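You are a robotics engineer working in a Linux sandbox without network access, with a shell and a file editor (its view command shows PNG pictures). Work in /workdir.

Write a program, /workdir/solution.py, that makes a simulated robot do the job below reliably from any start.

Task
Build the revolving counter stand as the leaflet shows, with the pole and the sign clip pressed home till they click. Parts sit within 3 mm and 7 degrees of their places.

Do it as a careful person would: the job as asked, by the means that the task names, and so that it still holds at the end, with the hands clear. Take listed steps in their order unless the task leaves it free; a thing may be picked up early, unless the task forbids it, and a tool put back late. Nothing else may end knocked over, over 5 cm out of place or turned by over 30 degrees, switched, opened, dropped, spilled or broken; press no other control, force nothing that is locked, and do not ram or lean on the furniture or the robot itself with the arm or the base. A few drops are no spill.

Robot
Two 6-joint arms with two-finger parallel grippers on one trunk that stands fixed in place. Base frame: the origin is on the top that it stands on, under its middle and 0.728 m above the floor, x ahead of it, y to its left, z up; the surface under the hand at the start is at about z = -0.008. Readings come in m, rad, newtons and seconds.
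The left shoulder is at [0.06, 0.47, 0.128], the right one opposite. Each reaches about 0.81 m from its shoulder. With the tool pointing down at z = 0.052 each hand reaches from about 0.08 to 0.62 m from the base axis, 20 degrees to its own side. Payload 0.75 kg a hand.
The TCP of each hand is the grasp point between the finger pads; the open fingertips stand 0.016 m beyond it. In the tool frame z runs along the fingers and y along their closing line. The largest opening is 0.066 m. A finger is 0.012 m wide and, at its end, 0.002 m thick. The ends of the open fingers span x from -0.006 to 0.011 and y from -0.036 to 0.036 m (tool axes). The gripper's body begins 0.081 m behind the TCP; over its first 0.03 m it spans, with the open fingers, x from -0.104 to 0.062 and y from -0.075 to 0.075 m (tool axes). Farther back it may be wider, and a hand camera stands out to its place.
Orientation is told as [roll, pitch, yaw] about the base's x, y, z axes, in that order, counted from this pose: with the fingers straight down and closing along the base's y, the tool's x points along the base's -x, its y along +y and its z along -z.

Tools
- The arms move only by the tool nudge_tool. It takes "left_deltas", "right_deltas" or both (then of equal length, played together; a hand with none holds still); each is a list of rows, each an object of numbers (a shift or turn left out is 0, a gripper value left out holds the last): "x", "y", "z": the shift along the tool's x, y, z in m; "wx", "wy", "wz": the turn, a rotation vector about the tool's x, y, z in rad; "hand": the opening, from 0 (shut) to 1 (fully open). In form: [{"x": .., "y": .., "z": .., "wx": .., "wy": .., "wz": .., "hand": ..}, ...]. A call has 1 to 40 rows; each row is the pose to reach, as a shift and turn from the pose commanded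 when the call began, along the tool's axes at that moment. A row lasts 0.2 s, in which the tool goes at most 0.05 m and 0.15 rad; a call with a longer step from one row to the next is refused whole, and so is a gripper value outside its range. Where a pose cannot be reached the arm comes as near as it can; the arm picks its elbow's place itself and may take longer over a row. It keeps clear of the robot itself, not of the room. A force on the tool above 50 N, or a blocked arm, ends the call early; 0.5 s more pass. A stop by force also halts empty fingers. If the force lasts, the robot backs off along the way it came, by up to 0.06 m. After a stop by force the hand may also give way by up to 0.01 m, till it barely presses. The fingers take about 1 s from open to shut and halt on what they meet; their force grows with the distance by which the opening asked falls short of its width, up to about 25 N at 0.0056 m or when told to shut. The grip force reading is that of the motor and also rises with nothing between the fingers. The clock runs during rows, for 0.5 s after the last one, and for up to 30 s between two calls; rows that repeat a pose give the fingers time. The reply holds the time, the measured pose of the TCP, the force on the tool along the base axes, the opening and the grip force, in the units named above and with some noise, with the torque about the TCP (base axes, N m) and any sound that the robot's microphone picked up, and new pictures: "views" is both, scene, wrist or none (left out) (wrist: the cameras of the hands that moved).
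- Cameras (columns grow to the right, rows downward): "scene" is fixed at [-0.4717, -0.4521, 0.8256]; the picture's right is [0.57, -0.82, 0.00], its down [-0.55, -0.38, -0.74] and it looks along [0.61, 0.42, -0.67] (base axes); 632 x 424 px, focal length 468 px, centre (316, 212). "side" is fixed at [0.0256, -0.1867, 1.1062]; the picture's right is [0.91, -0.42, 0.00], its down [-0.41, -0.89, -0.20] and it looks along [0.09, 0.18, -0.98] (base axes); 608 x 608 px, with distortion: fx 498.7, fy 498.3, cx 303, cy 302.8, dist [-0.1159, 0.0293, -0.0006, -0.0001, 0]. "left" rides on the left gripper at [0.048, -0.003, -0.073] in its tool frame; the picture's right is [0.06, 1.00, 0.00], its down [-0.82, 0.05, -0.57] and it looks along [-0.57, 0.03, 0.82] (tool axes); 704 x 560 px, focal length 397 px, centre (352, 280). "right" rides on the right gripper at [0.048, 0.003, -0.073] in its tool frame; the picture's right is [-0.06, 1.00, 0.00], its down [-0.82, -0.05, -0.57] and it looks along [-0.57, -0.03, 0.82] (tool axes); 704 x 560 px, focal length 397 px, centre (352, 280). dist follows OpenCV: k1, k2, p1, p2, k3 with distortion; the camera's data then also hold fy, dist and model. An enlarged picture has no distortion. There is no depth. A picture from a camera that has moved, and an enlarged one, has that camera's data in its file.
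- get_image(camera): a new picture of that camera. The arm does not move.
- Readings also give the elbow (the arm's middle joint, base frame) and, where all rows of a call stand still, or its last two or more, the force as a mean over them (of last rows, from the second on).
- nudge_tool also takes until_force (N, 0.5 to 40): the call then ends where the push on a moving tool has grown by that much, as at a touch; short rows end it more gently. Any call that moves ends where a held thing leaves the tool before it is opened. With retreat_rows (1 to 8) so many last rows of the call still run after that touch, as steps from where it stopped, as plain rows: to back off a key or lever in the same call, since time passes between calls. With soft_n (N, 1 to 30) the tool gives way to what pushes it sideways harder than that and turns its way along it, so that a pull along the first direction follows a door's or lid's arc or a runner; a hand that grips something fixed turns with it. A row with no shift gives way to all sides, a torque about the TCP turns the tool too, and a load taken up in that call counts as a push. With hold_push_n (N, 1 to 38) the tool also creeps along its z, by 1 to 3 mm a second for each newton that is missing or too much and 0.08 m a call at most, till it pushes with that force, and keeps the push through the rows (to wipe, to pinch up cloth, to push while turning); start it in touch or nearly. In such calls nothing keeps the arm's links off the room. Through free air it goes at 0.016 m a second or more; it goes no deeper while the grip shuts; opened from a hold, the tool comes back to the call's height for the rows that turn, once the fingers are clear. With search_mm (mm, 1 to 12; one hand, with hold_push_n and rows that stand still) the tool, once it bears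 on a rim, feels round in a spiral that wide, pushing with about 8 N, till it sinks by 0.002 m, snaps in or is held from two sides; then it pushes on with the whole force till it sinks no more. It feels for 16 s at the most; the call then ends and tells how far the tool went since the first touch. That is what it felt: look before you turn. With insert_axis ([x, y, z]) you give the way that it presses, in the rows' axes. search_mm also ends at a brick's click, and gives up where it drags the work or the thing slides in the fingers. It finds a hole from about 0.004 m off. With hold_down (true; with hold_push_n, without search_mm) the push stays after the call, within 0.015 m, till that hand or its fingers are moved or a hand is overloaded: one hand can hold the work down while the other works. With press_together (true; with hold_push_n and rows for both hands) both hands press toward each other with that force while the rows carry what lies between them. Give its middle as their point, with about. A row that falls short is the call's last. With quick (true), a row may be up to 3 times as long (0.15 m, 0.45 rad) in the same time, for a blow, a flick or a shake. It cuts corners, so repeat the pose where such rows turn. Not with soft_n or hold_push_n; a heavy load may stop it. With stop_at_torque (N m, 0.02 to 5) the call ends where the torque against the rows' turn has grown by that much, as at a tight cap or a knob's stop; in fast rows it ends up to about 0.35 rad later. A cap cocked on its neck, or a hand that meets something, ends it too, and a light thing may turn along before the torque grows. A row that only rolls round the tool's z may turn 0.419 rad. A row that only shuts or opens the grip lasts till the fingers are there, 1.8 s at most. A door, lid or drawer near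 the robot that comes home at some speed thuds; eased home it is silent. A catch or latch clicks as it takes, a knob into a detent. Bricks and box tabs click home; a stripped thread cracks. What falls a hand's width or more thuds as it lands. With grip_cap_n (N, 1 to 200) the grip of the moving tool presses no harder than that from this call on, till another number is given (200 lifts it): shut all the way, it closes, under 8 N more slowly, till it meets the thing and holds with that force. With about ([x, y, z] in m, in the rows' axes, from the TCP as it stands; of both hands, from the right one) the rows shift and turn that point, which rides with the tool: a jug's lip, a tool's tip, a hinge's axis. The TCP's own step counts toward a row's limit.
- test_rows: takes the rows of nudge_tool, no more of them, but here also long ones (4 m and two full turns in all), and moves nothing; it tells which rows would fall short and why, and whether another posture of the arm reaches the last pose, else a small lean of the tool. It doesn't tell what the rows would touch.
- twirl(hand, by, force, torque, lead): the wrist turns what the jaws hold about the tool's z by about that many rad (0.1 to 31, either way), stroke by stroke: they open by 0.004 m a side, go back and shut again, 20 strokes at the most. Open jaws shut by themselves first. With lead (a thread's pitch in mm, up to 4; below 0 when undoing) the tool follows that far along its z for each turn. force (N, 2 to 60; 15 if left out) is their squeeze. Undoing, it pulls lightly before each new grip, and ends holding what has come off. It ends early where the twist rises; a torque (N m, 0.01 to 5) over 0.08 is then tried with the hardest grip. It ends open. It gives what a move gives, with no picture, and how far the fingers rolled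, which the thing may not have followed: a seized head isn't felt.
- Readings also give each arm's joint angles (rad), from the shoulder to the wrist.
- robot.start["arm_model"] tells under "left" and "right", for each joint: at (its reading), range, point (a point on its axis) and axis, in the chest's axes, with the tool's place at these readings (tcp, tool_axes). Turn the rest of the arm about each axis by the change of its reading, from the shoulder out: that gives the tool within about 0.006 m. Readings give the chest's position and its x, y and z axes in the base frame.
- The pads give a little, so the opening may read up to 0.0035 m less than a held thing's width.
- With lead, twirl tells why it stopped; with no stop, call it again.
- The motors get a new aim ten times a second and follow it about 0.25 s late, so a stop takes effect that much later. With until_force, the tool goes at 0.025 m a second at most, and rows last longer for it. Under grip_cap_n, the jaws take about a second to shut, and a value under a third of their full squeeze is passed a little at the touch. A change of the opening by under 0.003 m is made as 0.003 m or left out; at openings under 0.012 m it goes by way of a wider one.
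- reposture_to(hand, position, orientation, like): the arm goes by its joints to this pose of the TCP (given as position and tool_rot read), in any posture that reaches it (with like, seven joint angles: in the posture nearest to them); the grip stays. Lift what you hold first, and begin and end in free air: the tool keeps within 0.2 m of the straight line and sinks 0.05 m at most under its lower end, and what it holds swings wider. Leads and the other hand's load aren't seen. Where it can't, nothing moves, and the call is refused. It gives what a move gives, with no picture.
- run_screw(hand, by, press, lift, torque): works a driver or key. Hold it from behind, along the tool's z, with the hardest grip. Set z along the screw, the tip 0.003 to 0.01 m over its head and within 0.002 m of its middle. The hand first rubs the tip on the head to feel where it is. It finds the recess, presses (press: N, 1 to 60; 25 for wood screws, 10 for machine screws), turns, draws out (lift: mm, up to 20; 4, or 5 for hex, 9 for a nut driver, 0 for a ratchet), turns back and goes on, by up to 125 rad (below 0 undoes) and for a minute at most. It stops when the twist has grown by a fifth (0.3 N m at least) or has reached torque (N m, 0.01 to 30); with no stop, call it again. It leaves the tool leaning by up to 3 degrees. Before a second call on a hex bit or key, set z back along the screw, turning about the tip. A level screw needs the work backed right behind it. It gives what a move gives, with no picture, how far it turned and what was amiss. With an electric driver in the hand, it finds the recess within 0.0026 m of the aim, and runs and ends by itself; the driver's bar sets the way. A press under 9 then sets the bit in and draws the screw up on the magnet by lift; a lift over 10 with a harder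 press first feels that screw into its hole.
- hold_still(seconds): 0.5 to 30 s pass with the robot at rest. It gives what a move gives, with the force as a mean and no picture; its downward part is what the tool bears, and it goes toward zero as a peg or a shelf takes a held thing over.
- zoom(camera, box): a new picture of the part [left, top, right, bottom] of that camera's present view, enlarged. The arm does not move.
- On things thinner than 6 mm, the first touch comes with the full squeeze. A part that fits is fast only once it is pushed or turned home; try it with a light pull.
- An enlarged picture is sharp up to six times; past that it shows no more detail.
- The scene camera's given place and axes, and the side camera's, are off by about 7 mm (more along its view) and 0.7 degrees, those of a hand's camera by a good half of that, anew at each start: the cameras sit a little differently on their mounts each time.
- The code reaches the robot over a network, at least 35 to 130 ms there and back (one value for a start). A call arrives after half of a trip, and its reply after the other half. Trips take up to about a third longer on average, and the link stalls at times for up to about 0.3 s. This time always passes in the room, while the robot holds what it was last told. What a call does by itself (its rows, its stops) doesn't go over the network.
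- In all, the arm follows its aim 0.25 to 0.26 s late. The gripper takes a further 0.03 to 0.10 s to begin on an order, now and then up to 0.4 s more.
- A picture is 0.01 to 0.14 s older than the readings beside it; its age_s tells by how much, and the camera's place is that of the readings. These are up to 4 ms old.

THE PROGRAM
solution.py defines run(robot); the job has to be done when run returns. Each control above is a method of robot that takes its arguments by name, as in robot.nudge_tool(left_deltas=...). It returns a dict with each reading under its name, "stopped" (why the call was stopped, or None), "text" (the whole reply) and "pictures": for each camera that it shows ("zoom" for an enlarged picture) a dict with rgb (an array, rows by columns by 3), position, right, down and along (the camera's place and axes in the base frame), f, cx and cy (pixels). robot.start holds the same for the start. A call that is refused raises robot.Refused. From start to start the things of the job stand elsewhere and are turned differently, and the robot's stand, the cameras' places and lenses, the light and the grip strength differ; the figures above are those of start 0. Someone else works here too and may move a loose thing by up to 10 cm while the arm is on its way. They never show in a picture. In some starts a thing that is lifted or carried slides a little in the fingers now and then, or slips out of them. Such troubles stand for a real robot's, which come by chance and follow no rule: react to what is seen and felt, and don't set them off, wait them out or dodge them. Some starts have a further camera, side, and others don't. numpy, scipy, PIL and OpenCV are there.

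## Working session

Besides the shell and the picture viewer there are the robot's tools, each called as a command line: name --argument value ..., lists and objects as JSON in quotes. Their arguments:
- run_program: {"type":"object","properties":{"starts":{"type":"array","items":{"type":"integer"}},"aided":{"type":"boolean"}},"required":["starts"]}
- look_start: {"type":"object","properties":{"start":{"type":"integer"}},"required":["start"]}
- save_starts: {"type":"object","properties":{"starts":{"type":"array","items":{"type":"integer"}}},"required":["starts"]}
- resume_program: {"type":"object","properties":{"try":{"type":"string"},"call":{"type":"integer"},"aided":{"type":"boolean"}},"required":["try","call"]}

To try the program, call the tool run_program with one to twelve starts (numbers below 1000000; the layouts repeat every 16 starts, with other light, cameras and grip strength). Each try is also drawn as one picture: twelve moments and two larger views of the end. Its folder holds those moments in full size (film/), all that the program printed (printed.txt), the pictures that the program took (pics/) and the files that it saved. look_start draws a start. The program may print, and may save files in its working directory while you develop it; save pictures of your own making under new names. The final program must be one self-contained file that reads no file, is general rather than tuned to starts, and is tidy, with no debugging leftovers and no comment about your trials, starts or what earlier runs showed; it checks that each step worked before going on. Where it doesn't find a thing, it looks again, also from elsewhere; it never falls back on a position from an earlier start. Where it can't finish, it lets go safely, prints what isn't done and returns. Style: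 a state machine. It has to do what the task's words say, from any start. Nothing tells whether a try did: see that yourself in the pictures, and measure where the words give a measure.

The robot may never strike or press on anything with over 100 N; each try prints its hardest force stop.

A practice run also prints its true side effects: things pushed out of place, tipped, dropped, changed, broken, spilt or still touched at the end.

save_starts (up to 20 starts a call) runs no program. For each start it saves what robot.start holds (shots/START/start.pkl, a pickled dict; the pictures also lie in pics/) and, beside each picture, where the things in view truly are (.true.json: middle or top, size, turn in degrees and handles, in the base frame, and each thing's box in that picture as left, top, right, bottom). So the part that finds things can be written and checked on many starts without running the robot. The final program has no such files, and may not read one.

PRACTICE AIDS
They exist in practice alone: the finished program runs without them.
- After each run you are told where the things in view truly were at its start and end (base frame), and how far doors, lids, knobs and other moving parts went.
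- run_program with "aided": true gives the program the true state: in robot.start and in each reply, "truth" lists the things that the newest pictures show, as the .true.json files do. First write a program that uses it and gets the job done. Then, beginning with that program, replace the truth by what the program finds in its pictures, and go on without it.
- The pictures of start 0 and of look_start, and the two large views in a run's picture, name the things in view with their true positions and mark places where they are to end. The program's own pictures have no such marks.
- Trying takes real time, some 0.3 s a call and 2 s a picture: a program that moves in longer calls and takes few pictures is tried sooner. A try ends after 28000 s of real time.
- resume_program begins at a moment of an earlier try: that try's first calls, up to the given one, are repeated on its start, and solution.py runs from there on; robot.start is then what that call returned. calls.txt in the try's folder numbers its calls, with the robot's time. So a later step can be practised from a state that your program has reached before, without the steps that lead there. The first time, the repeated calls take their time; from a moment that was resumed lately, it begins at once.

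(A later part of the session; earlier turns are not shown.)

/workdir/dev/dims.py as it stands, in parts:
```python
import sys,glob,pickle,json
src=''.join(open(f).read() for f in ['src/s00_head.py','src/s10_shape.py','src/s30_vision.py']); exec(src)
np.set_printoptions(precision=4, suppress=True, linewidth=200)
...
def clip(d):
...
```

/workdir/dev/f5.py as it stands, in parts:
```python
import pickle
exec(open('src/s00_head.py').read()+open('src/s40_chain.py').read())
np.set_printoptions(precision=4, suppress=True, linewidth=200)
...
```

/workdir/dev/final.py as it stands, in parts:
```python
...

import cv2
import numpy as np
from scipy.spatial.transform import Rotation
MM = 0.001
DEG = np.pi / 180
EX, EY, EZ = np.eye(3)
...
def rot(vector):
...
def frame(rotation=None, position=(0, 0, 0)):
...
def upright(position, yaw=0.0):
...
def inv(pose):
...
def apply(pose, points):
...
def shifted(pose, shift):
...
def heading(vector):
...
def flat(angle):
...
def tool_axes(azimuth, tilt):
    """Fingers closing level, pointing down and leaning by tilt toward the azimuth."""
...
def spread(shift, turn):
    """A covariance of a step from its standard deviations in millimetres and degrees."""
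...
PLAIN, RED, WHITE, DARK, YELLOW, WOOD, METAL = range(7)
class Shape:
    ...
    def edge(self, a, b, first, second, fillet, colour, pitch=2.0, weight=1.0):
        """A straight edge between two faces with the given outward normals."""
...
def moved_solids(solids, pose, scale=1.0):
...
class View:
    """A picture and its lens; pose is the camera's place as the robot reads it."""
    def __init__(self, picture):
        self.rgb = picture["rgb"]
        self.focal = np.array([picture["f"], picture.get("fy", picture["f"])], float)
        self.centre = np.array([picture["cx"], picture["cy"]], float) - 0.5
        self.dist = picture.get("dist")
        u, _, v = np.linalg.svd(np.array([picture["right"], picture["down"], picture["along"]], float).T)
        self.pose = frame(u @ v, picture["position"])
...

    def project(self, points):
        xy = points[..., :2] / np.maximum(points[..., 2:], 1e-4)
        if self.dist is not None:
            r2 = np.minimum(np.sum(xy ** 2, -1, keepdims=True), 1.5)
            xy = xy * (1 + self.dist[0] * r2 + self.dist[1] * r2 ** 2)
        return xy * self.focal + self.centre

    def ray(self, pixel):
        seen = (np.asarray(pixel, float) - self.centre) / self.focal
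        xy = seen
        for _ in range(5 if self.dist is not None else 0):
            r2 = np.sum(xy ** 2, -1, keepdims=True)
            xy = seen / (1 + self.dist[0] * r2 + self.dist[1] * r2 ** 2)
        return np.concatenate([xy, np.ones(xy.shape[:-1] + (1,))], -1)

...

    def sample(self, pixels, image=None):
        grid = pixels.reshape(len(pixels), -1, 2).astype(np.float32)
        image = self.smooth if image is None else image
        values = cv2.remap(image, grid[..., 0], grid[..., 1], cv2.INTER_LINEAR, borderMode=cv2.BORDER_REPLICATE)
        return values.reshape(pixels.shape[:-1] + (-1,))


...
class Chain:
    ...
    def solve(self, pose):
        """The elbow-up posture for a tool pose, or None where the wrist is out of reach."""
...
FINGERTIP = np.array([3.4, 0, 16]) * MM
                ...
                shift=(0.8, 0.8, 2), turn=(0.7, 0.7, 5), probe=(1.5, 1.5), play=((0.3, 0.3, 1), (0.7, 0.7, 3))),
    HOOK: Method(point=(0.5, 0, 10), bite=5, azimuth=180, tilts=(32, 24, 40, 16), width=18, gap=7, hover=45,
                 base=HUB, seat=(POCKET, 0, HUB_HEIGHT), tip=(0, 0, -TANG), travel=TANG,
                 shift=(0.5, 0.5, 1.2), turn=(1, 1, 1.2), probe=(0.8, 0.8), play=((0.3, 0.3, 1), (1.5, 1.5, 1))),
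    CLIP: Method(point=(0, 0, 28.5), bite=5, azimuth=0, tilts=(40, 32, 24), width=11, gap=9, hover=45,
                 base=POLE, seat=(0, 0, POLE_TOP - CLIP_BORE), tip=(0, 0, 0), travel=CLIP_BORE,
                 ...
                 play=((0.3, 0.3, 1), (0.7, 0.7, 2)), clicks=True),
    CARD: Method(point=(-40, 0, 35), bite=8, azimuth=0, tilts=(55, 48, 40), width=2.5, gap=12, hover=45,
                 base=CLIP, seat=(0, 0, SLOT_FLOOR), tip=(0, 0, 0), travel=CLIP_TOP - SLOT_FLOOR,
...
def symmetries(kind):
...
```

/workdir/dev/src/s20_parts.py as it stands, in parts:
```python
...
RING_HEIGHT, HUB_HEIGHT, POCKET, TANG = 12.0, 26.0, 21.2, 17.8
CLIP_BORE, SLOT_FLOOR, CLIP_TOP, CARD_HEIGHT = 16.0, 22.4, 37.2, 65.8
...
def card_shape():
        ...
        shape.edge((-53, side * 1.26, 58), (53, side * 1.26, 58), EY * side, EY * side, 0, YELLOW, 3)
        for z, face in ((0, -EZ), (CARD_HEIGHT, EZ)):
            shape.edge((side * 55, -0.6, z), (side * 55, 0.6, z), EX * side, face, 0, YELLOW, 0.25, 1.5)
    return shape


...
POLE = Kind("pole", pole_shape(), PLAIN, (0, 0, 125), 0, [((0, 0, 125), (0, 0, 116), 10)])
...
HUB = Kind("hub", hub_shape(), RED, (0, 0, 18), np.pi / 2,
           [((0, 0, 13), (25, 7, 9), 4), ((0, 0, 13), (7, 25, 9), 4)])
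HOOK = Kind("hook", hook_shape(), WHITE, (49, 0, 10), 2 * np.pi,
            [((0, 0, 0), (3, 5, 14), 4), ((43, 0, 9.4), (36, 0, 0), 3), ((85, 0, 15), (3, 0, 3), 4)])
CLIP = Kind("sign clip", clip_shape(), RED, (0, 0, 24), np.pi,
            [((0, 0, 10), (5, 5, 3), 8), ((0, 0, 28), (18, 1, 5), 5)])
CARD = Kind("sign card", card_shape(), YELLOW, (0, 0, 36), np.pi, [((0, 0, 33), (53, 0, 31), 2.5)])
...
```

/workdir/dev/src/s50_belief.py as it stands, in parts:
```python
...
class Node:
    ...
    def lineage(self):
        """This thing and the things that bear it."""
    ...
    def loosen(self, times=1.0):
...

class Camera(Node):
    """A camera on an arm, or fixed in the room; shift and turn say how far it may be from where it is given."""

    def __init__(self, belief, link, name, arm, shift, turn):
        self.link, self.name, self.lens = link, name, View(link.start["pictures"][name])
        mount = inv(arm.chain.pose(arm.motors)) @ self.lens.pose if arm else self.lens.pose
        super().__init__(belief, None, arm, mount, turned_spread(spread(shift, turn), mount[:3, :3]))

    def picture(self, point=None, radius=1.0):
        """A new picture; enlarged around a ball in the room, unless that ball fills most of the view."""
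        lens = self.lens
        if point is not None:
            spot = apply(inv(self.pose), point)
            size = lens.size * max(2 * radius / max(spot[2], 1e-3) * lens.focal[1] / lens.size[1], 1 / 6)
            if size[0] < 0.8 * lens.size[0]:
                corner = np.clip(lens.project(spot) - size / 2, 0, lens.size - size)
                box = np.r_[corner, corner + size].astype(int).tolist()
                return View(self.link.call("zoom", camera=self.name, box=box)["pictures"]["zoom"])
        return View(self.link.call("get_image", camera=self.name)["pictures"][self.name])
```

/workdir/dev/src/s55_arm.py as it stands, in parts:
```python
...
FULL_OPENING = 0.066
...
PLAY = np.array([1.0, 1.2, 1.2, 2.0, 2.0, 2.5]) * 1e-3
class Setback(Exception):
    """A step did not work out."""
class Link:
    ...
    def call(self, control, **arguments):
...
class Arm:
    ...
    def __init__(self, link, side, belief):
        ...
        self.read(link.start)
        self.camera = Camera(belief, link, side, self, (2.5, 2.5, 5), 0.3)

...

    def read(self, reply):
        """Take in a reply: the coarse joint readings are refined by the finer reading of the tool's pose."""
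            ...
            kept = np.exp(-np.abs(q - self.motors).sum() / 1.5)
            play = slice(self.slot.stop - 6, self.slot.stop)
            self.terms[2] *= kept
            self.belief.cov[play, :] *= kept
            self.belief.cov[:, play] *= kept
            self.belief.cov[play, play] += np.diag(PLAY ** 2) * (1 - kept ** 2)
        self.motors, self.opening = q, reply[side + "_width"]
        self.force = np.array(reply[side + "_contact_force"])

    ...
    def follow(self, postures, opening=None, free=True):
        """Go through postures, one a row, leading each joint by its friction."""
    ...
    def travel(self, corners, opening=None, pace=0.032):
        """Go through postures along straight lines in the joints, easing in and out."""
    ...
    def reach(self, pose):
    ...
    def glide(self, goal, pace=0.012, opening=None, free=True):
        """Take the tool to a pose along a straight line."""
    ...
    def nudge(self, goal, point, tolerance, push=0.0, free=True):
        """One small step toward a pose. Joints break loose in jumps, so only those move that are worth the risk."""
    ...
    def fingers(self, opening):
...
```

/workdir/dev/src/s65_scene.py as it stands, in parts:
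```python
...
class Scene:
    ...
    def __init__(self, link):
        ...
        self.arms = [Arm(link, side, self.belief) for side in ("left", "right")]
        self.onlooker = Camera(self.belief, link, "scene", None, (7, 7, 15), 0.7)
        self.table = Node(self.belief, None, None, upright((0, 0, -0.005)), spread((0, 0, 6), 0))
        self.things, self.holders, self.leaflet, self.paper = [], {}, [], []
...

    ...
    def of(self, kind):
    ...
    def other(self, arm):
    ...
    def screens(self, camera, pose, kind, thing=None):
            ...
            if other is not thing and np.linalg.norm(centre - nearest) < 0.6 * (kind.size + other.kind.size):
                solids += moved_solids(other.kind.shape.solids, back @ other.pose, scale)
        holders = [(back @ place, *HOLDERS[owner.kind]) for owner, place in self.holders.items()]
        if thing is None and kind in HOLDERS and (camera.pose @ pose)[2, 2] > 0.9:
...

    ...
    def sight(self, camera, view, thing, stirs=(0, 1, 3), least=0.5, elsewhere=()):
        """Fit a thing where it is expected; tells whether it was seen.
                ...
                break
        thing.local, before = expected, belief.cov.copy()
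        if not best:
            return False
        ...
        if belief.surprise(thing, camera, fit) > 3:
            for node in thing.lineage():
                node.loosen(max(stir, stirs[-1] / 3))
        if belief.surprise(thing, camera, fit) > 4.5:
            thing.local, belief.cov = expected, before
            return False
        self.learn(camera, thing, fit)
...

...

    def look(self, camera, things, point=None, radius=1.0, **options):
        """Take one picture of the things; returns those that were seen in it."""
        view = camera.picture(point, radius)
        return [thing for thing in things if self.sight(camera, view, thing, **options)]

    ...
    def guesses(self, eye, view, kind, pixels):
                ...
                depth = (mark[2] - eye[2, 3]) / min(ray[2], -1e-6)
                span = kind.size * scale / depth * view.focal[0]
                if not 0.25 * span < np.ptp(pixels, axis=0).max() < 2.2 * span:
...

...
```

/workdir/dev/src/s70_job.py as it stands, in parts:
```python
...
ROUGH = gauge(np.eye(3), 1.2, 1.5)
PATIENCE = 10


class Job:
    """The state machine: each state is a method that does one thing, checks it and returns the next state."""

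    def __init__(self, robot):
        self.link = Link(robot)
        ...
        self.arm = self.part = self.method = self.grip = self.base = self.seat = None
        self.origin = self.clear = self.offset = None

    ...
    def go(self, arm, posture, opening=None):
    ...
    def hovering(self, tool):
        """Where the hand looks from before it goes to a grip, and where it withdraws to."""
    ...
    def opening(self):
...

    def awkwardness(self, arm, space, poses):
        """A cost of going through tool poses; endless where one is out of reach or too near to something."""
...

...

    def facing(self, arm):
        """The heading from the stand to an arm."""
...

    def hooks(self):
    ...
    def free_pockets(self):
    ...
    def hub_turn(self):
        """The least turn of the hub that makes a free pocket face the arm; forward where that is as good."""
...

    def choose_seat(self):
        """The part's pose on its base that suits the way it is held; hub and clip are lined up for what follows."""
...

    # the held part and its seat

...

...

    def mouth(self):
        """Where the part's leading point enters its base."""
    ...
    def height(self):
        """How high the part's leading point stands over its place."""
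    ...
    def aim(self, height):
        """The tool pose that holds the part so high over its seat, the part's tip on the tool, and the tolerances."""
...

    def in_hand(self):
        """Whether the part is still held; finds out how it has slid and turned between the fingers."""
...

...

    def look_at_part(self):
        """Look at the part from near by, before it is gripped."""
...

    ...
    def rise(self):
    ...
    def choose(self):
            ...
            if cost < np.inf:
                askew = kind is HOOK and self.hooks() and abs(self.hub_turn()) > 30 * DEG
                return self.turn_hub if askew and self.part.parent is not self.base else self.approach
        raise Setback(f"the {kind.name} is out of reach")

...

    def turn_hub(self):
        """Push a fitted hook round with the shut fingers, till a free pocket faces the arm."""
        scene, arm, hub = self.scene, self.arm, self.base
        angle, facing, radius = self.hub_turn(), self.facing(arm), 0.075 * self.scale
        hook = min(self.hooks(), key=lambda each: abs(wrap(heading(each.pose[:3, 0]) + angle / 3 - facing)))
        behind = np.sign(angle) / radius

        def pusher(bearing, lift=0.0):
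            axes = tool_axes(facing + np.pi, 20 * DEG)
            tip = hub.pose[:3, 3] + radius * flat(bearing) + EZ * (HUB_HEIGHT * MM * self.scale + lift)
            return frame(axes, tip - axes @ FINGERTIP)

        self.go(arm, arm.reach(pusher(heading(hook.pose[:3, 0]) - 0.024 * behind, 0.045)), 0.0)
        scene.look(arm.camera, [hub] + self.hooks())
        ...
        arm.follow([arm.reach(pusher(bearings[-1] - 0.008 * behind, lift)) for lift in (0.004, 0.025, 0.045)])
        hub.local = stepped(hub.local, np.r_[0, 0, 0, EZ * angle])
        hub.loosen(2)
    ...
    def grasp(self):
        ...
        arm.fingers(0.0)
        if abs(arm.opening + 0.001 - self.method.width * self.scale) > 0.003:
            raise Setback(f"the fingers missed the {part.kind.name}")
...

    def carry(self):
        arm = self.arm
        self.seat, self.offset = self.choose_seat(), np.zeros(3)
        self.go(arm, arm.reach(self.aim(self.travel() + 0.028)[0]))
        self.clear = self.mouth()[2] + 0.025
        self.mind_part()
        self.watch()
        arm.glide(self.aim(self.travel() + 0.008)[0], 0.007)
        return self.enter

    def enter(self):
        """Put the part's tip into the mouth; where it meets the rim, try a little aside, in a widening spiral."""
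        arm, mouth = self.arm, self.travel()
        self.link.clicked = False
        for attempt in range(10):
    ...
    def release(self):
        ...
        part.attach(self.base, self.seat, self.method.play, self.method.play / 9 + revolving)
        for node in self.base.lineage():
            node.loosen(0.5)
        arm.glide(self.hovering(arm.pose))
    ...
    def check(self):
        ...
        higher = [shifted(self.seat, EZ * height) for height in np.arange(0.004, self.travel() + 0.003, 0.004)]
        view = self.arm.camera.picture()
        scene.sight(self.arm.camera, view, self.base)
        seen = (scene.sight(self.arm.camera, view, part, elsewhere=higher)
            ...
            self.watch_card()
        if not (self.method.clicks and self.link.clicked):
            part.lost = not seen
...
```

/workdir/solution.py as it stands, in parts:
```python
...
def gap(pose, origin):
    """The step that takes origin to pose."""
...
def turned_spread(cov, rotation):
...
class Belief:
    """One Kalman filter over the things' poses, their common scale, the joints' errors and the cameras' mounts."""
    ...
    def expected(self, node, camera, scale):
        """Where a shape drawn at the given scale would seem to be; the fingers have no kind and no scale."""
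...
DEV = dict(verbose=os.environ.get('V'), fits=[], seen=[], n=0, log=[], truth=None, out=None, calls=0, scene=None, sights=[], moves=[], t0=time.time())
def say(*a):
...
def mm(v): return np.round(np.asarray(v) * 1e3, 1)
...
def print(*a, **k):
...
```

View /tmp/m.png

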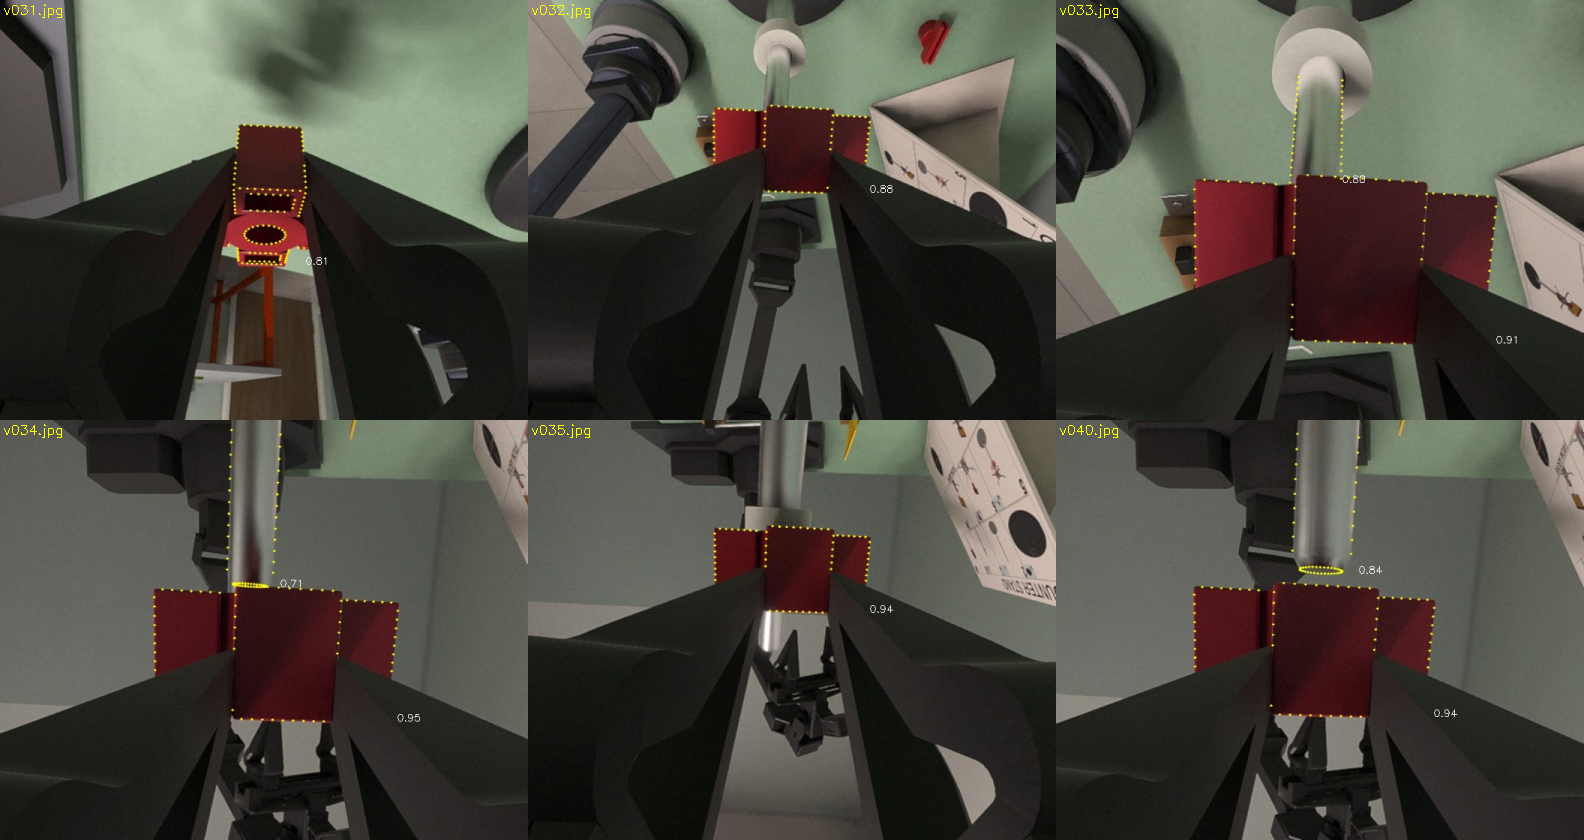

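```bash
cd /workdir/dev; cat > hook_tail.py <<'E'

_s2=Belief.surprise
def surprise(self,node,camera,fit):
    s=_s2(self,node,camera,fit)
    if DEV['calls']>=int(os.environ.get('FROM',9999)):
        pose,slope=self.expected(node,camera,fit.scale); e=gap(fit.pose,pose); R=camera.pose[:3,:3]
        c=slope@self.cov@slope.T
        say('      S %.1f'%s,node.kind.name if node.kind else '','innov(world)',mm(R@e[:3]),dg(R@e[3:]),'sd',mm(np.sqrt(np.diag(turned_spread(c,R))[:3])),dg(np.sqrt(np.diag(turned_spread(c,R))[3:])))
    return s
Belief.surprise=surprise
E
cp ../solution.py /tmp/sol019.py; (cat /tmp/sol019.py hook_tail.py) > ../solution.py; time FROM=100 N=276 python3 replay.py 019_start7 >/dev/null; grep -E "^\[(27[01]|10[0-3])\]" rp/019_start7/log.txt | sed 's/  */ /g' | cut -c1-200; python3 mont.py /tmp/m.png 2 1 rp/019_start7/v081.jpg rp/019_start7/v082.jpg
```

```text
[100] S 3.1 hub innov(world) [-1.3 3.9 -7.8] [ 9.3 1. -3. ] sd [1.4 5.4 6.1] [9.8 2.6 1.5]
[100] S 2.7 hub innov(world) [-1.3 3.9 -7.8] [ 9.3 1. -3. ] sd [1.7 6.3 7.2] [11.4 3. 1.8]
[100] S 2.7 hub innov(world) [-1.3 3.9 -7.8] [ 9.3 1. -3. ] sd [1.7 6.3 7.2] [11.4 3. 1.8]
[100] v032 l hub share 0.88 n 61 surprise 2.7 moved [ 6.3 -2.2 5.7] [3.8 8.8 1.7] off [-0. 0.9 -3.7] s 0.9397
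[100] shares [0.21, 0.19, 0.41, 0.77, 0.34, 0.77, 0.29, 0.88]
[101] S 1.9 pole innov(world) [-1.1 -4.2 0.8] [ 0. -0.4 -0. ] sd [1.6 1.5 0.9] [0.2 0.2 0.2]
[101] S 1.9 pole innov(world) [-1.1 -4.2 0.8] [ 0. -0.4 -0. ] sd [1.6 1.5 0.9] [0.2 0.2 0.2]
[101] S 1.9 pole innov(world) [-1.1 -4.2 0.8] [ 0. -0.4 -0. ] sd [1.6 1.5 0.9] [0.2 0.2 0.2]
[101] v033 l pole share 0.80 n 33 surprise 1.9 moved [-2.3 -0.6 0.5] [ 0. -0.2 0. ] off [-0. 5.1 -4.2] s 0.9398
[101] S 1.2 hub innov(world) [0.1 0.3 0.1] [ 0.4 0.4 -0.4] sd [0.2 0.4 0.4] [0.5 0.4 0.3]
[101] S 1.2 hub innov(world) [0.1 0.3 0.1] [ 0.4 0.4 -0.4] sd [0.2 0.4 0.4] [0.5 0.4 0.3]
[101] S 1.2 hub innov(world) [0.1 0.3 0.1] [ 0.4 0.4 -0.4] sd [0.2 0.4 0.4] [0.5 0.4 0.3]
[101] v033 l hub share 0.91 n 63 surprise 1.2 moved [ 0.2 -0. -0.1] [0.4 0.2 0.1] off [ 0.6 1.7 -4.1] s 0.9398
[102] glide miss [-2.6 -2. 1.8] [-0.6 0.6 -0.3] F [ 9.3 -4.7 3.1]
[102] == enter hub
[103] S 5.9 pole innov(world) [ -2.2 -16. -0.1] [ 1.8 -1.4 -0.1] sd [1.7 1.6 1.3] [0.3 0.3 0.3]
[103] S 3.9 pole innov(world) [ -2.2 -16. -0.1] [ 1.8 -1.4 -0.1] sd [6.2 6.2 1.5] [0.4 0.4 0.3]
[103] S 3.9 pole innov(world) [ -2.2 -16. -0.1] [ 1.8 -1.4 -0.1] sd [6.2 6.2 1.5] [0.4 0.4 0.3]
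[103] v034 l pole share 0.71 n 58 surprise 3.9 moved [-7.5 -1.1 17.5] [-0.1 0.6 0.6] off [ -2.7 -0.9 -11.3] s 0.9395
[103] shares [0.48, 0.56, 0.71]
[103] S 0.7 hub innov(world) [ 0.1 -0.4 -0. ] [ 0.1 0. -0.1] sd [0.1 0.4 0.2] [0.3 0.2 0.2]
[103] S 0.7 hub innov(world) [ 0.1 -0.4 -0. ] [ 0.1 0. -0.1] sd [0.1 0.4 0.2] [0.3 0.2 0.2]
[103] S 0.7 hub innov(world) [ 0.1 -0.4 -0. ] [ 0.1 0. -0.1] sd [0.1 0.4 0.2] [0.3 0.2 0.2]
[103] v034 l hub share 0.95 n 61 surprise 0.7 moved [-0. 0.1 0.1] [ 0. 0. -0.] off [-0.5 1.8 -2.7] s 0.9395
[271] S 5.5 sign clip innov(world) [ 0.1 -2.5 -9.6] [ 0.6 0.7 -0.9] sd [1.2 1. 1.9] [0.2 0.2 0.4]
[271] S 4.9 sign clip innov(world) [ 0.1 -2.5 -9.6] [ 0.6 0.7 -0.9] sd [2.4 2.3 1.9] [0.2 0.2 3. ]
[271] v081 l sign clip NOT SEEN share 0.79 n 211/211
[271] PRINT Setback: the sign clip is not where it was
[271] == recover sign clip
[271] == find sign clip
real	1m14.331s
user	2m16.346s
sys	0m4.190s
```

View /tmp/m.png

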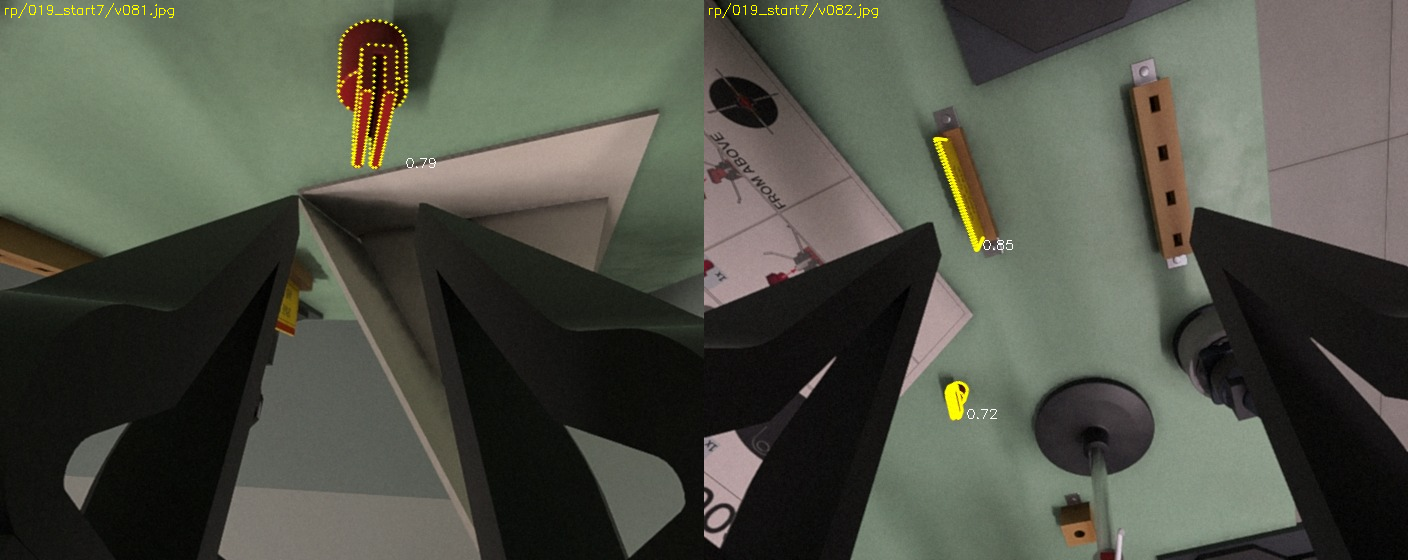

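```bash
cd /workdir/dev; cp /tmp/sol019.py ../solution.py; python3 - <<'E'
import pickle,numpy as np,glob
for r in ('019_start4','019_start5','019_start8'):
    start,log,_=pickle.load(open(f'/workdir/runs/{r}/rec.pkl','rb'))
    print(r,[(i,round(x[2]['right_width']*1e3,1),x[2]['right_gripper_force']) for i,x in enumerate(log) if x[2].get('right_width',1)<0.004][::3])
print(start['pictures']['left'].keys(), log[5][2].keys())
E
```

```text
019_start4 [(158, 0.0, 19.7), (162, 0.0, 20.0), (195, 0.0, 19.0), (228, 0.0, 19.3), (302, 1.5, 24.9), (309, 1.5, 25.1), (314, 1.5, 25.0), (317, 1.5, 25.2), (320, 1.5, 25.2)]
019_start5 [(156, 0.0, 25.9), (160, 0.0, 25.7), (196, 0.0, 24.9), (229, 0.0, 26.1), (292, 1.1, 33.3), (296, 1.1, 33.0), (304, 1.1, 32.7), (307, 1.1, 33.0), (310, 1.1, 32.9), (313, 1.1, 32.6), (317, 1.1, 32.8)]
019_start8 [(162, 0.0, 25.7), (166, 0.0, 25.4), (198, 0.0, 25.9), (229, 0.0, 25.9), (305, 1.5, 33.2), (310, 1.1, 32.6), (318, 1.1, 33.2), (321, 1.1, 33.5), (324, 1.1, 33.2)]
dict_keys(['position', 'right', 'down', 'along', 'f', 'cx', 'cy', 'age_s', 'rgb']) dict_keys(['stopped', 'text', 'time', 'left_position', 'left_tool_rot', 'left_contact_force', 'left_wrist_torque', 'left_width', 'left_gripper_force', 'left_joint angles', 'left_elbow', 'right_position', 'right_tool_rot', 'right_contact_force', 'right_wrist_torque', 'right_width', 'right_gripper_force', 'right_joint angles', 'right_elbow', "right joints allow a turn about the tool's z of", 'chest position', 'chest axes', 'truth', 'pictures'])
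```

```bash
cd /workdir/dev; cp -r src src_ctx5_0; python3 - <<'E'
import re
def sub(path, old, new, count=1):
    s=open(path).read()
    assert s.count(old)>=1,(path,old)
    if count==1: assert s.count(old)==1,(path,old,s.count(old))
    open(path,'w').write(s.replace(old,new))

# --- vision: no distortion (only the hands' cameras are used)
V='src/s30_vision.py'
sub(V,'''        self.dist = picture.get("dist")
''','')
sub(V,'''        xy = points[..., :2] / np.maximum(points[..., 2:], 1e-4)
        if self.dist is not None:
            r2 = np.minimum(np.sum(xy ** 2, -1, keepdims=True), 1.5)
            xy = xy * (1 + self.dist[0] * r2 + self.dist[1] * r2 ** 2)
        return xy * self.focal + self.centre
''','''        return points[..., :2] / np.maximum(points[..., 2:], 1e-4) * self.focal + self.centre
''')
sub(V,'''        seen = (np.asarray(pixel, float) - self.centre) / self.focal
        xy = seen
        for _ in range(5 if self.dist is not None else 0):
            r2 = np.sum(xy ** 2, -1, keepdims=True)
            xy = seen / (1 + self.dist[0] * r2 + self.dist[1] * r2 ** 2)
''','''        xy = (np.asarray(pixel, float) - self.centre) / self.focal
''')
sub(V,'''np.array([picture["f"], picture.get("fy", picture["f"])], float)''','''float(picture["f"])''')
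sub(V,'view.focal[0]','view.focal')
sub(V,'''    def sample(self, pixels, image=None):
        grid = pixels.reshape(len(pixels), -1, 2).astype(np.float32)
        image = self.smooth if image is None else image
        values = cv2.remap(image, grid[..., 0], grid[..., 1], cv2.INTER_LINEAR, borderMode=cv2.BORDER_REPLICATE)
''','''    def sample(self, pixels):
        grid = pixels.reshape(len(pixels), -1, 2).astype(np.float32)
        values = cv2.remap(self.smooth, grid[..., 0], grid[..., 1], cv2.INTER_LINEAR, borderMode=cv2.BORDER_REPLICATE)
''')

# --- camera
B='src/s50_belief.py'
s=open(B).read(); i=s.index('class Camera(Node)')
open(B,'w').write(s[:i]+'''class Camera(Node):
    """The camera on an arm's hand."""

    def __init__(self, arm):
        self.link, self.name, self.lens = arm.link, arm.side, View(arm.link.start["pictures"][arm.side])
        mount = inv(arm.chain.pose(arm.motors)) @ self.lens.pose
        super().__init__(arm.belief, None, arm, mount, turned_spread(spread((2.5, 2.5, 5), 0.3), mount[:3, :3]))

    def picture(self, point=None):
        """A new picture; where a point is given, it is enlarged around that."""
        lens = self.lens
        if point is not None:
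            spot = apply(inv(self.pose), point)
            size = lens.size * (0.56 + 0.044 / max(spot[2], 1e-3)) * lens.focal / lens.size[1]
            if size[0] < 0.85 * lens.size[0]:
                corner = np.clip(lens.project(spot) - size / 2, 0, lens.size - size)
                box = np.r_[corner, corner + size].astype(int).tolist()
                return View(self.link.call("zoom", camera=self.name, box=box)["pictures"]["zoom"])
        return View(self.link.call("get_image", camera=self.name)["pictures"][self.name])
''')

A='src/s55_arm.py'
sub(A,'Camera(belief, link, side, self, (2.5, 2.5, 5), 0.3)','Camera(self)')
sub(A,'''    def read(self, reply):''','''    def loosen(self, times, kept=1.0):
        """Allow for new errors of the joints, and forget a share of the old ones."""
        play, cov = slice(self.slot.stop - 6, self.slot.stop), self.belief.cov
        self.terms[2] *= kept
        cov[play, :] *= kept
        cov[:, play] *= kept
        cov[play, play] += np.diag(PLAY * times) ** 2

    def read(self, reply):''')
sub(A,'''            play = slice(self.slot.stop - 6, self.slot.stop)
            self.terms[2] *= kept
            self.belief.cov[play, :] *= kept
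            self.belief.cov[:, play] *= kept
            self.belief.cov[play, play] += np.diag(PLAY ** 2) * (1 - kept ** 2)
''','''            self.loosen(np.sqrt(1 - kept ** 2), kept)
''')

S='src/s65_scene.py'
sub(S,'''        self.onlooker = Camera(self.belief, link, "scene", None, (7, 7, 15), 0.7)
''','')
sub(S,'view.focal[0]','view.focal')
sub(S,'''                solids += moved_solids(other.kind.shape.solids, back @ other.pose, scale)
''','''                solids += [(normals, offsets + 0.7 * MM)
                           for normals, offsets in moved_solids(other.kind.shape.solids, back @ other.pose, scale)]
''')
sub(S,'''        thing.local, before = expected, belief.cov.copy()
''','''        thing.local, before = expected, belief.cov.copy()
''')
sub(S,'''            for node in thing.lineage():
                node.loosen(max(stir, stirs[-1] / 3))
        if belief''','''            for node in thing.lineage():
                node.loosen(max(stir, stirs[-1] / 3))
        if belief.surprise(thing, camera, fit) > 3 and fit.share > 0.7:
            camera.parent.loosen(4)
        if belief''')
sub(S,'''    def look(self, camera, things, point=None, radius=1.0, **options):
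        """Take one picture of the things; returns those that were seen in it."""
        view = camera.picture(point, radius)
''','''    def look(self, camera, things, **options):
        """Take one picture of the things; returns those that were seen in it."""
        view = camera.picture()
''')

G='src/s68_grips.py'
sub(G,'tilts=(32, 24, 40, 16)','tilts=(32, 40, 48, 24, 55)')
sub(G,'tilts=(40, 32, 24)','tilts=(40, 48, 32, 55, 24, 60)')
sub(G,'tilts=(55, 48, 40)','tilts=(55, 48, 62, 40)')

J='src/s70_job.py'
s=open(J).read()
def between(s,a,b,new):
    i=s.index(a); j=s.index(b,i); return s[:i]+new+s[j:]
s=between(s,'    def awkwardness(','    def facing(','''    def awkwardness(self, arm, space, poses, margin=0.0):
        """A cost of going through tool poses; endless where one is out of reach or too near to something."""
        postures = [arm.chain.solve(pose) for pose in poses]
        slack = min(-1 if posture is None else arm.chain.slack(posture) for posture in postures)
        clearance = space.clearance(postures).min() - margin if slack > 0.02 else -1
        if clearance < 0:
            return np.inf
        return 0.3 * (postures[0][3] ** 2 + postures[0][5] ** 2) + 0.25 / slack + 0.01 / (clearance + 0.003)

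    def choose_grip(self, arm):
        """The cost of the least awkward grip, from picking up to putting in, and its tool pose in the part's frame."""
        part, method = self.part, self.method
        skip = part.lineage() + (self.fitted if part.parent is self.base else [])
        space, options = self.scene.space(arm, self.opening(), skip, 0.015), []
        for rank, tilt in enumerate(method.tilts):
            placing = min(self.choose_seat(arm, inv(method.grip(self.scale, 0, tilt)))[0], DETOUR)
            for turn in symmetries(part.kind):
                grip = method.grip(self.scale, turn, tilt)
                tool = part.pose @ grip
                failures = sum(np.allclose(grip[:3, :3], other[:3, :3], atol=0.1) for other in self.tried)
                picking = self.awkwardness(arm, space, [tool, self.hovering(tool)])
                options.append((0.5 * rank + failures + picking + placing, grip))
        return cheapest(options)

''')
s=between(s,'    def choose_seat(','    # the held part and its seat','''    def choose_seat(self, arm, local):
        """The cost and pose of the best seat for the part as it is held; hub and clip are lined up for what follows."""
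        scene, kind, base = self.scene, self.part.kind, self.base.pose
        yaw = heading(base[:3, 0])
        if kind is HOOK:
            turns = self.free_pockets()
        elif kind is HUB:
            turns = symmetries(kind) + self.facing(scene.arms[1]) - yaw
        elif kind is CLIP:
            turns = symmetries(HUB) + heading(scene.of(HUB)[0].pose[:3, 0]) - yaw
        else:
            turns = symmetries(kind)
        space, options = scene.space(arm, self.opening(), self.base.lineage() + self.fitted + [self.part]), []
        for turn in turns:
            seat = upright((0, 0, 0), turn) @ upright(self.method.seat * self.scale)
            tool = base @ seat @ inv(local)
            options.append((self.awkwardness(arm, space, [tool, shifted(tool, EZ * (self.travel() + 0.03))]), seat))
        return cheapest(options)

    def pushing(self, hook, tilt):
        """Tool poses in which the shut fingers come down behind a fitted hook, push the hub round by it and rise."""
        angle, start, radius = self.hub_turn(), heading(hook.pose[:3, 0]), 0.075 * self.scale
        behind, axes = np.sign(angle) / radius, tool_axes(self.facing(self.arm) + np.pi, tilt)
        bearings = np.linspace(start - 0.024 * behind, start + angle - 0.01 * behind, 3 + int(abs(angle) / 0.11))
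        path = [(bearings[0], 0.045)] + [(bearing, 0) for bearing in bearings]
        path += [(bearings[-1] - 0.008 * behind, lift) for lift in (0.004, 0.025, 0.045)]
        centre = apply(self.base.pose, EZ * HUB_HEIGHT * MM * self.scale) - axes @ FINGERTIP
        return [frame(axes, centre + radius * flat(bearing) + EZ * lift) for bearing, lift in path]

    def stand_by(self):
        """Bring the free hand to where its camera sees the held part and its seat from the side."""
        arm, target = self.scene.other(self.arm), self.mouth() + EZ * 0.015
        space, options = self.scene.space(arm, FULL_OPENING), []
        for bearing in np.arange(0, 360, 12) * DEG:
            aside = abs(flat(bearing) @ self.arm.pose[:3, 1])
            for slope, distance in product(np.array([20, 35, 50]) * DEG, (0.21, 0.26, 0.32) if aside > 0.55 else ()):
                axes = tool_axes(bearing, 65 * DEG - slope)
                eye = target - distance * (flat(bearing) * np.cos(slope) - EZ * np.sin(slope))
                tool = frame(axes, eye - axes @ arm.camera.local[:3, 3])
                options.append((self.awkwardness(arm, space, [tool], 0.045) + 8 * distance + slope - 2 * aside, tool))
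        cost, tool = cheapest(options)
        self.cameras = [self.arm.camera]
        if cost < np.inf:
            self.go(arm, arm.reach(tool), FULL_OPENING)
            self.cameras.insert(0, arm.camera)

''')
s=between(s,'    def in_hand(','    def look_at_part(','''    def sight_part(self, camera, view):
        """Look for the held part, also as it would lie had it slid or turned between the fingers."""
        arm, part, pivot = self.arm, self.part, self.pivot()
        if part.kind is CARD and camera is arm.camera:
            return self.scene.sight(camera, view, part, stirs=(0,), least=0.4)
        down = -arm.pose[2, :3] * [1, 0, 1]
        slides, turns = ((range(-8, 72, 8), [0]) if part.kind is POLE else
                         ((0, 7, -7, 14), (0, 12, -12, 24, -24, 36, -36, 48, -48)))
        poses = [frame(rot(EY * turn * DEG), pivot + down * slide * MM) @ shifted(part.local, -pivot)
                 for slide, turn in product(slides, turns) if slide or turn]
        return self.scene.sight(camera, view, part, elsewhere=poses)

    def in_hand(self):
        camera = self.arm.camera
        return self.arm.opening > 0.25 * self.method.width and self.sight_part(camera, camera.picture())

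    def mind_part(self):
        if not self.in_hand():
            raise Setback(f"the {self.part.kind.name} is not seen in the hand")

    def sight_stand(self, camera, view):
        """Sight the base and what else of the stand is near the mouth; tells whether the base was seen."""
        near = [thing for thing in self.fitted if thing.kind is not HOOK and thing is not self.base
                and np.linalg.norm(apply(thing.pose, thing.kind.mark) - self.mouth()) < 0.09]
        for thing in near:
            self.scene.sight(camera, view, thing, stirs=(0,), least=0.65)
        return self.scene.sight(camera, view, self.base)

    def watch(self):
        """Look at the held part and at its base together, with each camera that stands by."""
        part, base = self.part, self.base
        part.loosen(0.1)
        for node in base.lineage():
            node.loosen(0.15)
        views = [(camera, camera.picture(self.mouth())) for camera in self.cameras]
        if not (sum(self.sight_stand(*view) for view in views)
                or any(self.scene.look(camera, [base], stirs=(1, 3, 8)) for camera in self.cameras)):
            base.lineage()[-1].lost = True
            raise Setback(f"the {base.kind.name} is not where it was")
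        if not sum(self.sight_part(*view) for view in views):
            self.mind_part()

    def descend(self, height):
        """Lower the part in small steps that press lightly at most; tells whether it got down to the height."""
        stalls = 0
        while self.height() > height and stalls < 3:
            before = self.height()
            self.arm.nudge(*self.aim(before - 0.004), push=2.5 * stalls, free=False)
            stalls = stalls + 1 if before - self.height() < 0.0012 else 0
        return self.height() <= height

''')
s=between(s,'''                askew = kind is HOOK''','''        raise Setback(f"the {kind.name} is out of reach")''','''                askew = self.hooks() and kind is HOOK and abs(self.hub_turn()) > (10 if cost > DETOUR else 30) * DEG
                return self.turn_hub if askew and self.part.parent is not self.base else self.approach
''')
s=between(s,'    def turn_hub(','        hub.local = stepped','''    def turn_hub(self):
        """Push a fitted hook round with the shut fingers, till a free pocket faces the arm."""
        scene, arm, hub = self.scene, self.arm, self.base
        space = scene.space(arm, 0.0, self.hooks())
        _, hook, tilt = cheapest([(self.awkwardness(arm, space, self.pushing(hook, tilt)) + 2 * tilt, hook, tilt)
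                                  for hook, tilt in product(self.hooks(), np.array([20, 32, 42, 52]) * DEG)])
        self.go(arm, arm.reach(self.pushing(hook, tilt)[0]), 0.0)
        scene.look(arm.camera, [hub] + self.hooks())
        angle, path = self.hub_turn(), self.pushing(hook, tilt)
        arm.glide(path[1])
        arm.follow([arm.reach(tool) for tool in path[2:-3]])
        arm.follow([arm.reach(tool) for tool in path[-3:]])
''')
s=s.replace('''        if abs(arm.opening + 0.001 - self.method.width * self.scale) > 0.003:''','''        if abs(arm.opening + 0.001 - self.method.width * self.scale) > min(0.003, 0.45 * self.method.width):''')
s=between(s,'    def carry(','    def enter(','''    def carry(self):
        arm = self.arm
        (cost, self.seat), self.offset = self.choose_seat(arm, self.part.local), np.zeros(3)
        if cost == np.inf:
            raise Setback(f"the place of the {self.part.kind.name} is out of reach")
        self.go(arm, arm.reach(self.aim(self.travel() + 0.028)[0]))
        self.clear = self.mouth()[2] + 0.025
        self.mind_part()
        self.stand_by()
        self.watch()
        arm.glide(self.aim(self.travel() + 0.008)[0], 0.007)
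        return self.enter

''')
s=between(s,'        view = self.arm.camera.picture()\n        scene.sight(self.arm.camera, view, self.base)','        if not (self.method.clicks and self.link.clicked):','''        seen = False
        for camera in self.cameras:
            view = camera.picture(self.mouth())
            self.sight_stand(camera, view)
            seen |= scene.sight(camera, view, part, elsewhere=() if seen else higher)
''')
s=s.replace('PATIENCE = 10\n','''PATIENCE = 10
DETOUR = 50.0


def cheapest(options):
    return min(options, key=lambda option: option[0])
''')
s=s.replace("self.origin = self.clear = self.offset = None","self.origin = self.clear = self.offset = self.cameras = None")
s=s.replace("        for node in self.base.lineage():\n            node.loosen(0.5)","        for node in part.lineage()[1:]:\n            node.loosen(0.5)")
open(J,'w').write(s)
sub('src/s00_head.py','import cv2\n','from itertools import product\n\nimport cv2\n')
sub('src/s20_parts.py','''        for z, face in ((0, -EZ), (CARD_HEIGHT, EZ)):
            shape.edge((side * 55, -0.6, z), (side * 55, 0.6, z), EX * side, face, 0, YELLOW, 0.25, 1.5)
''','''        for z, face in ((0, -EZ), (CARD_HEIGHT, EZ)):
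            shape.edge((side * 55, -0.6, z), (side * 55, 0.6, z), EX * side, face, 0, YELLOW, 0.25, 0.7)
''')
E
python3 build.py; python3 -m pyflakes final.py 2>/dev/null; grep -n "onlooker\|radius=1" final.py debug.py
```

```text
1977 lines
```

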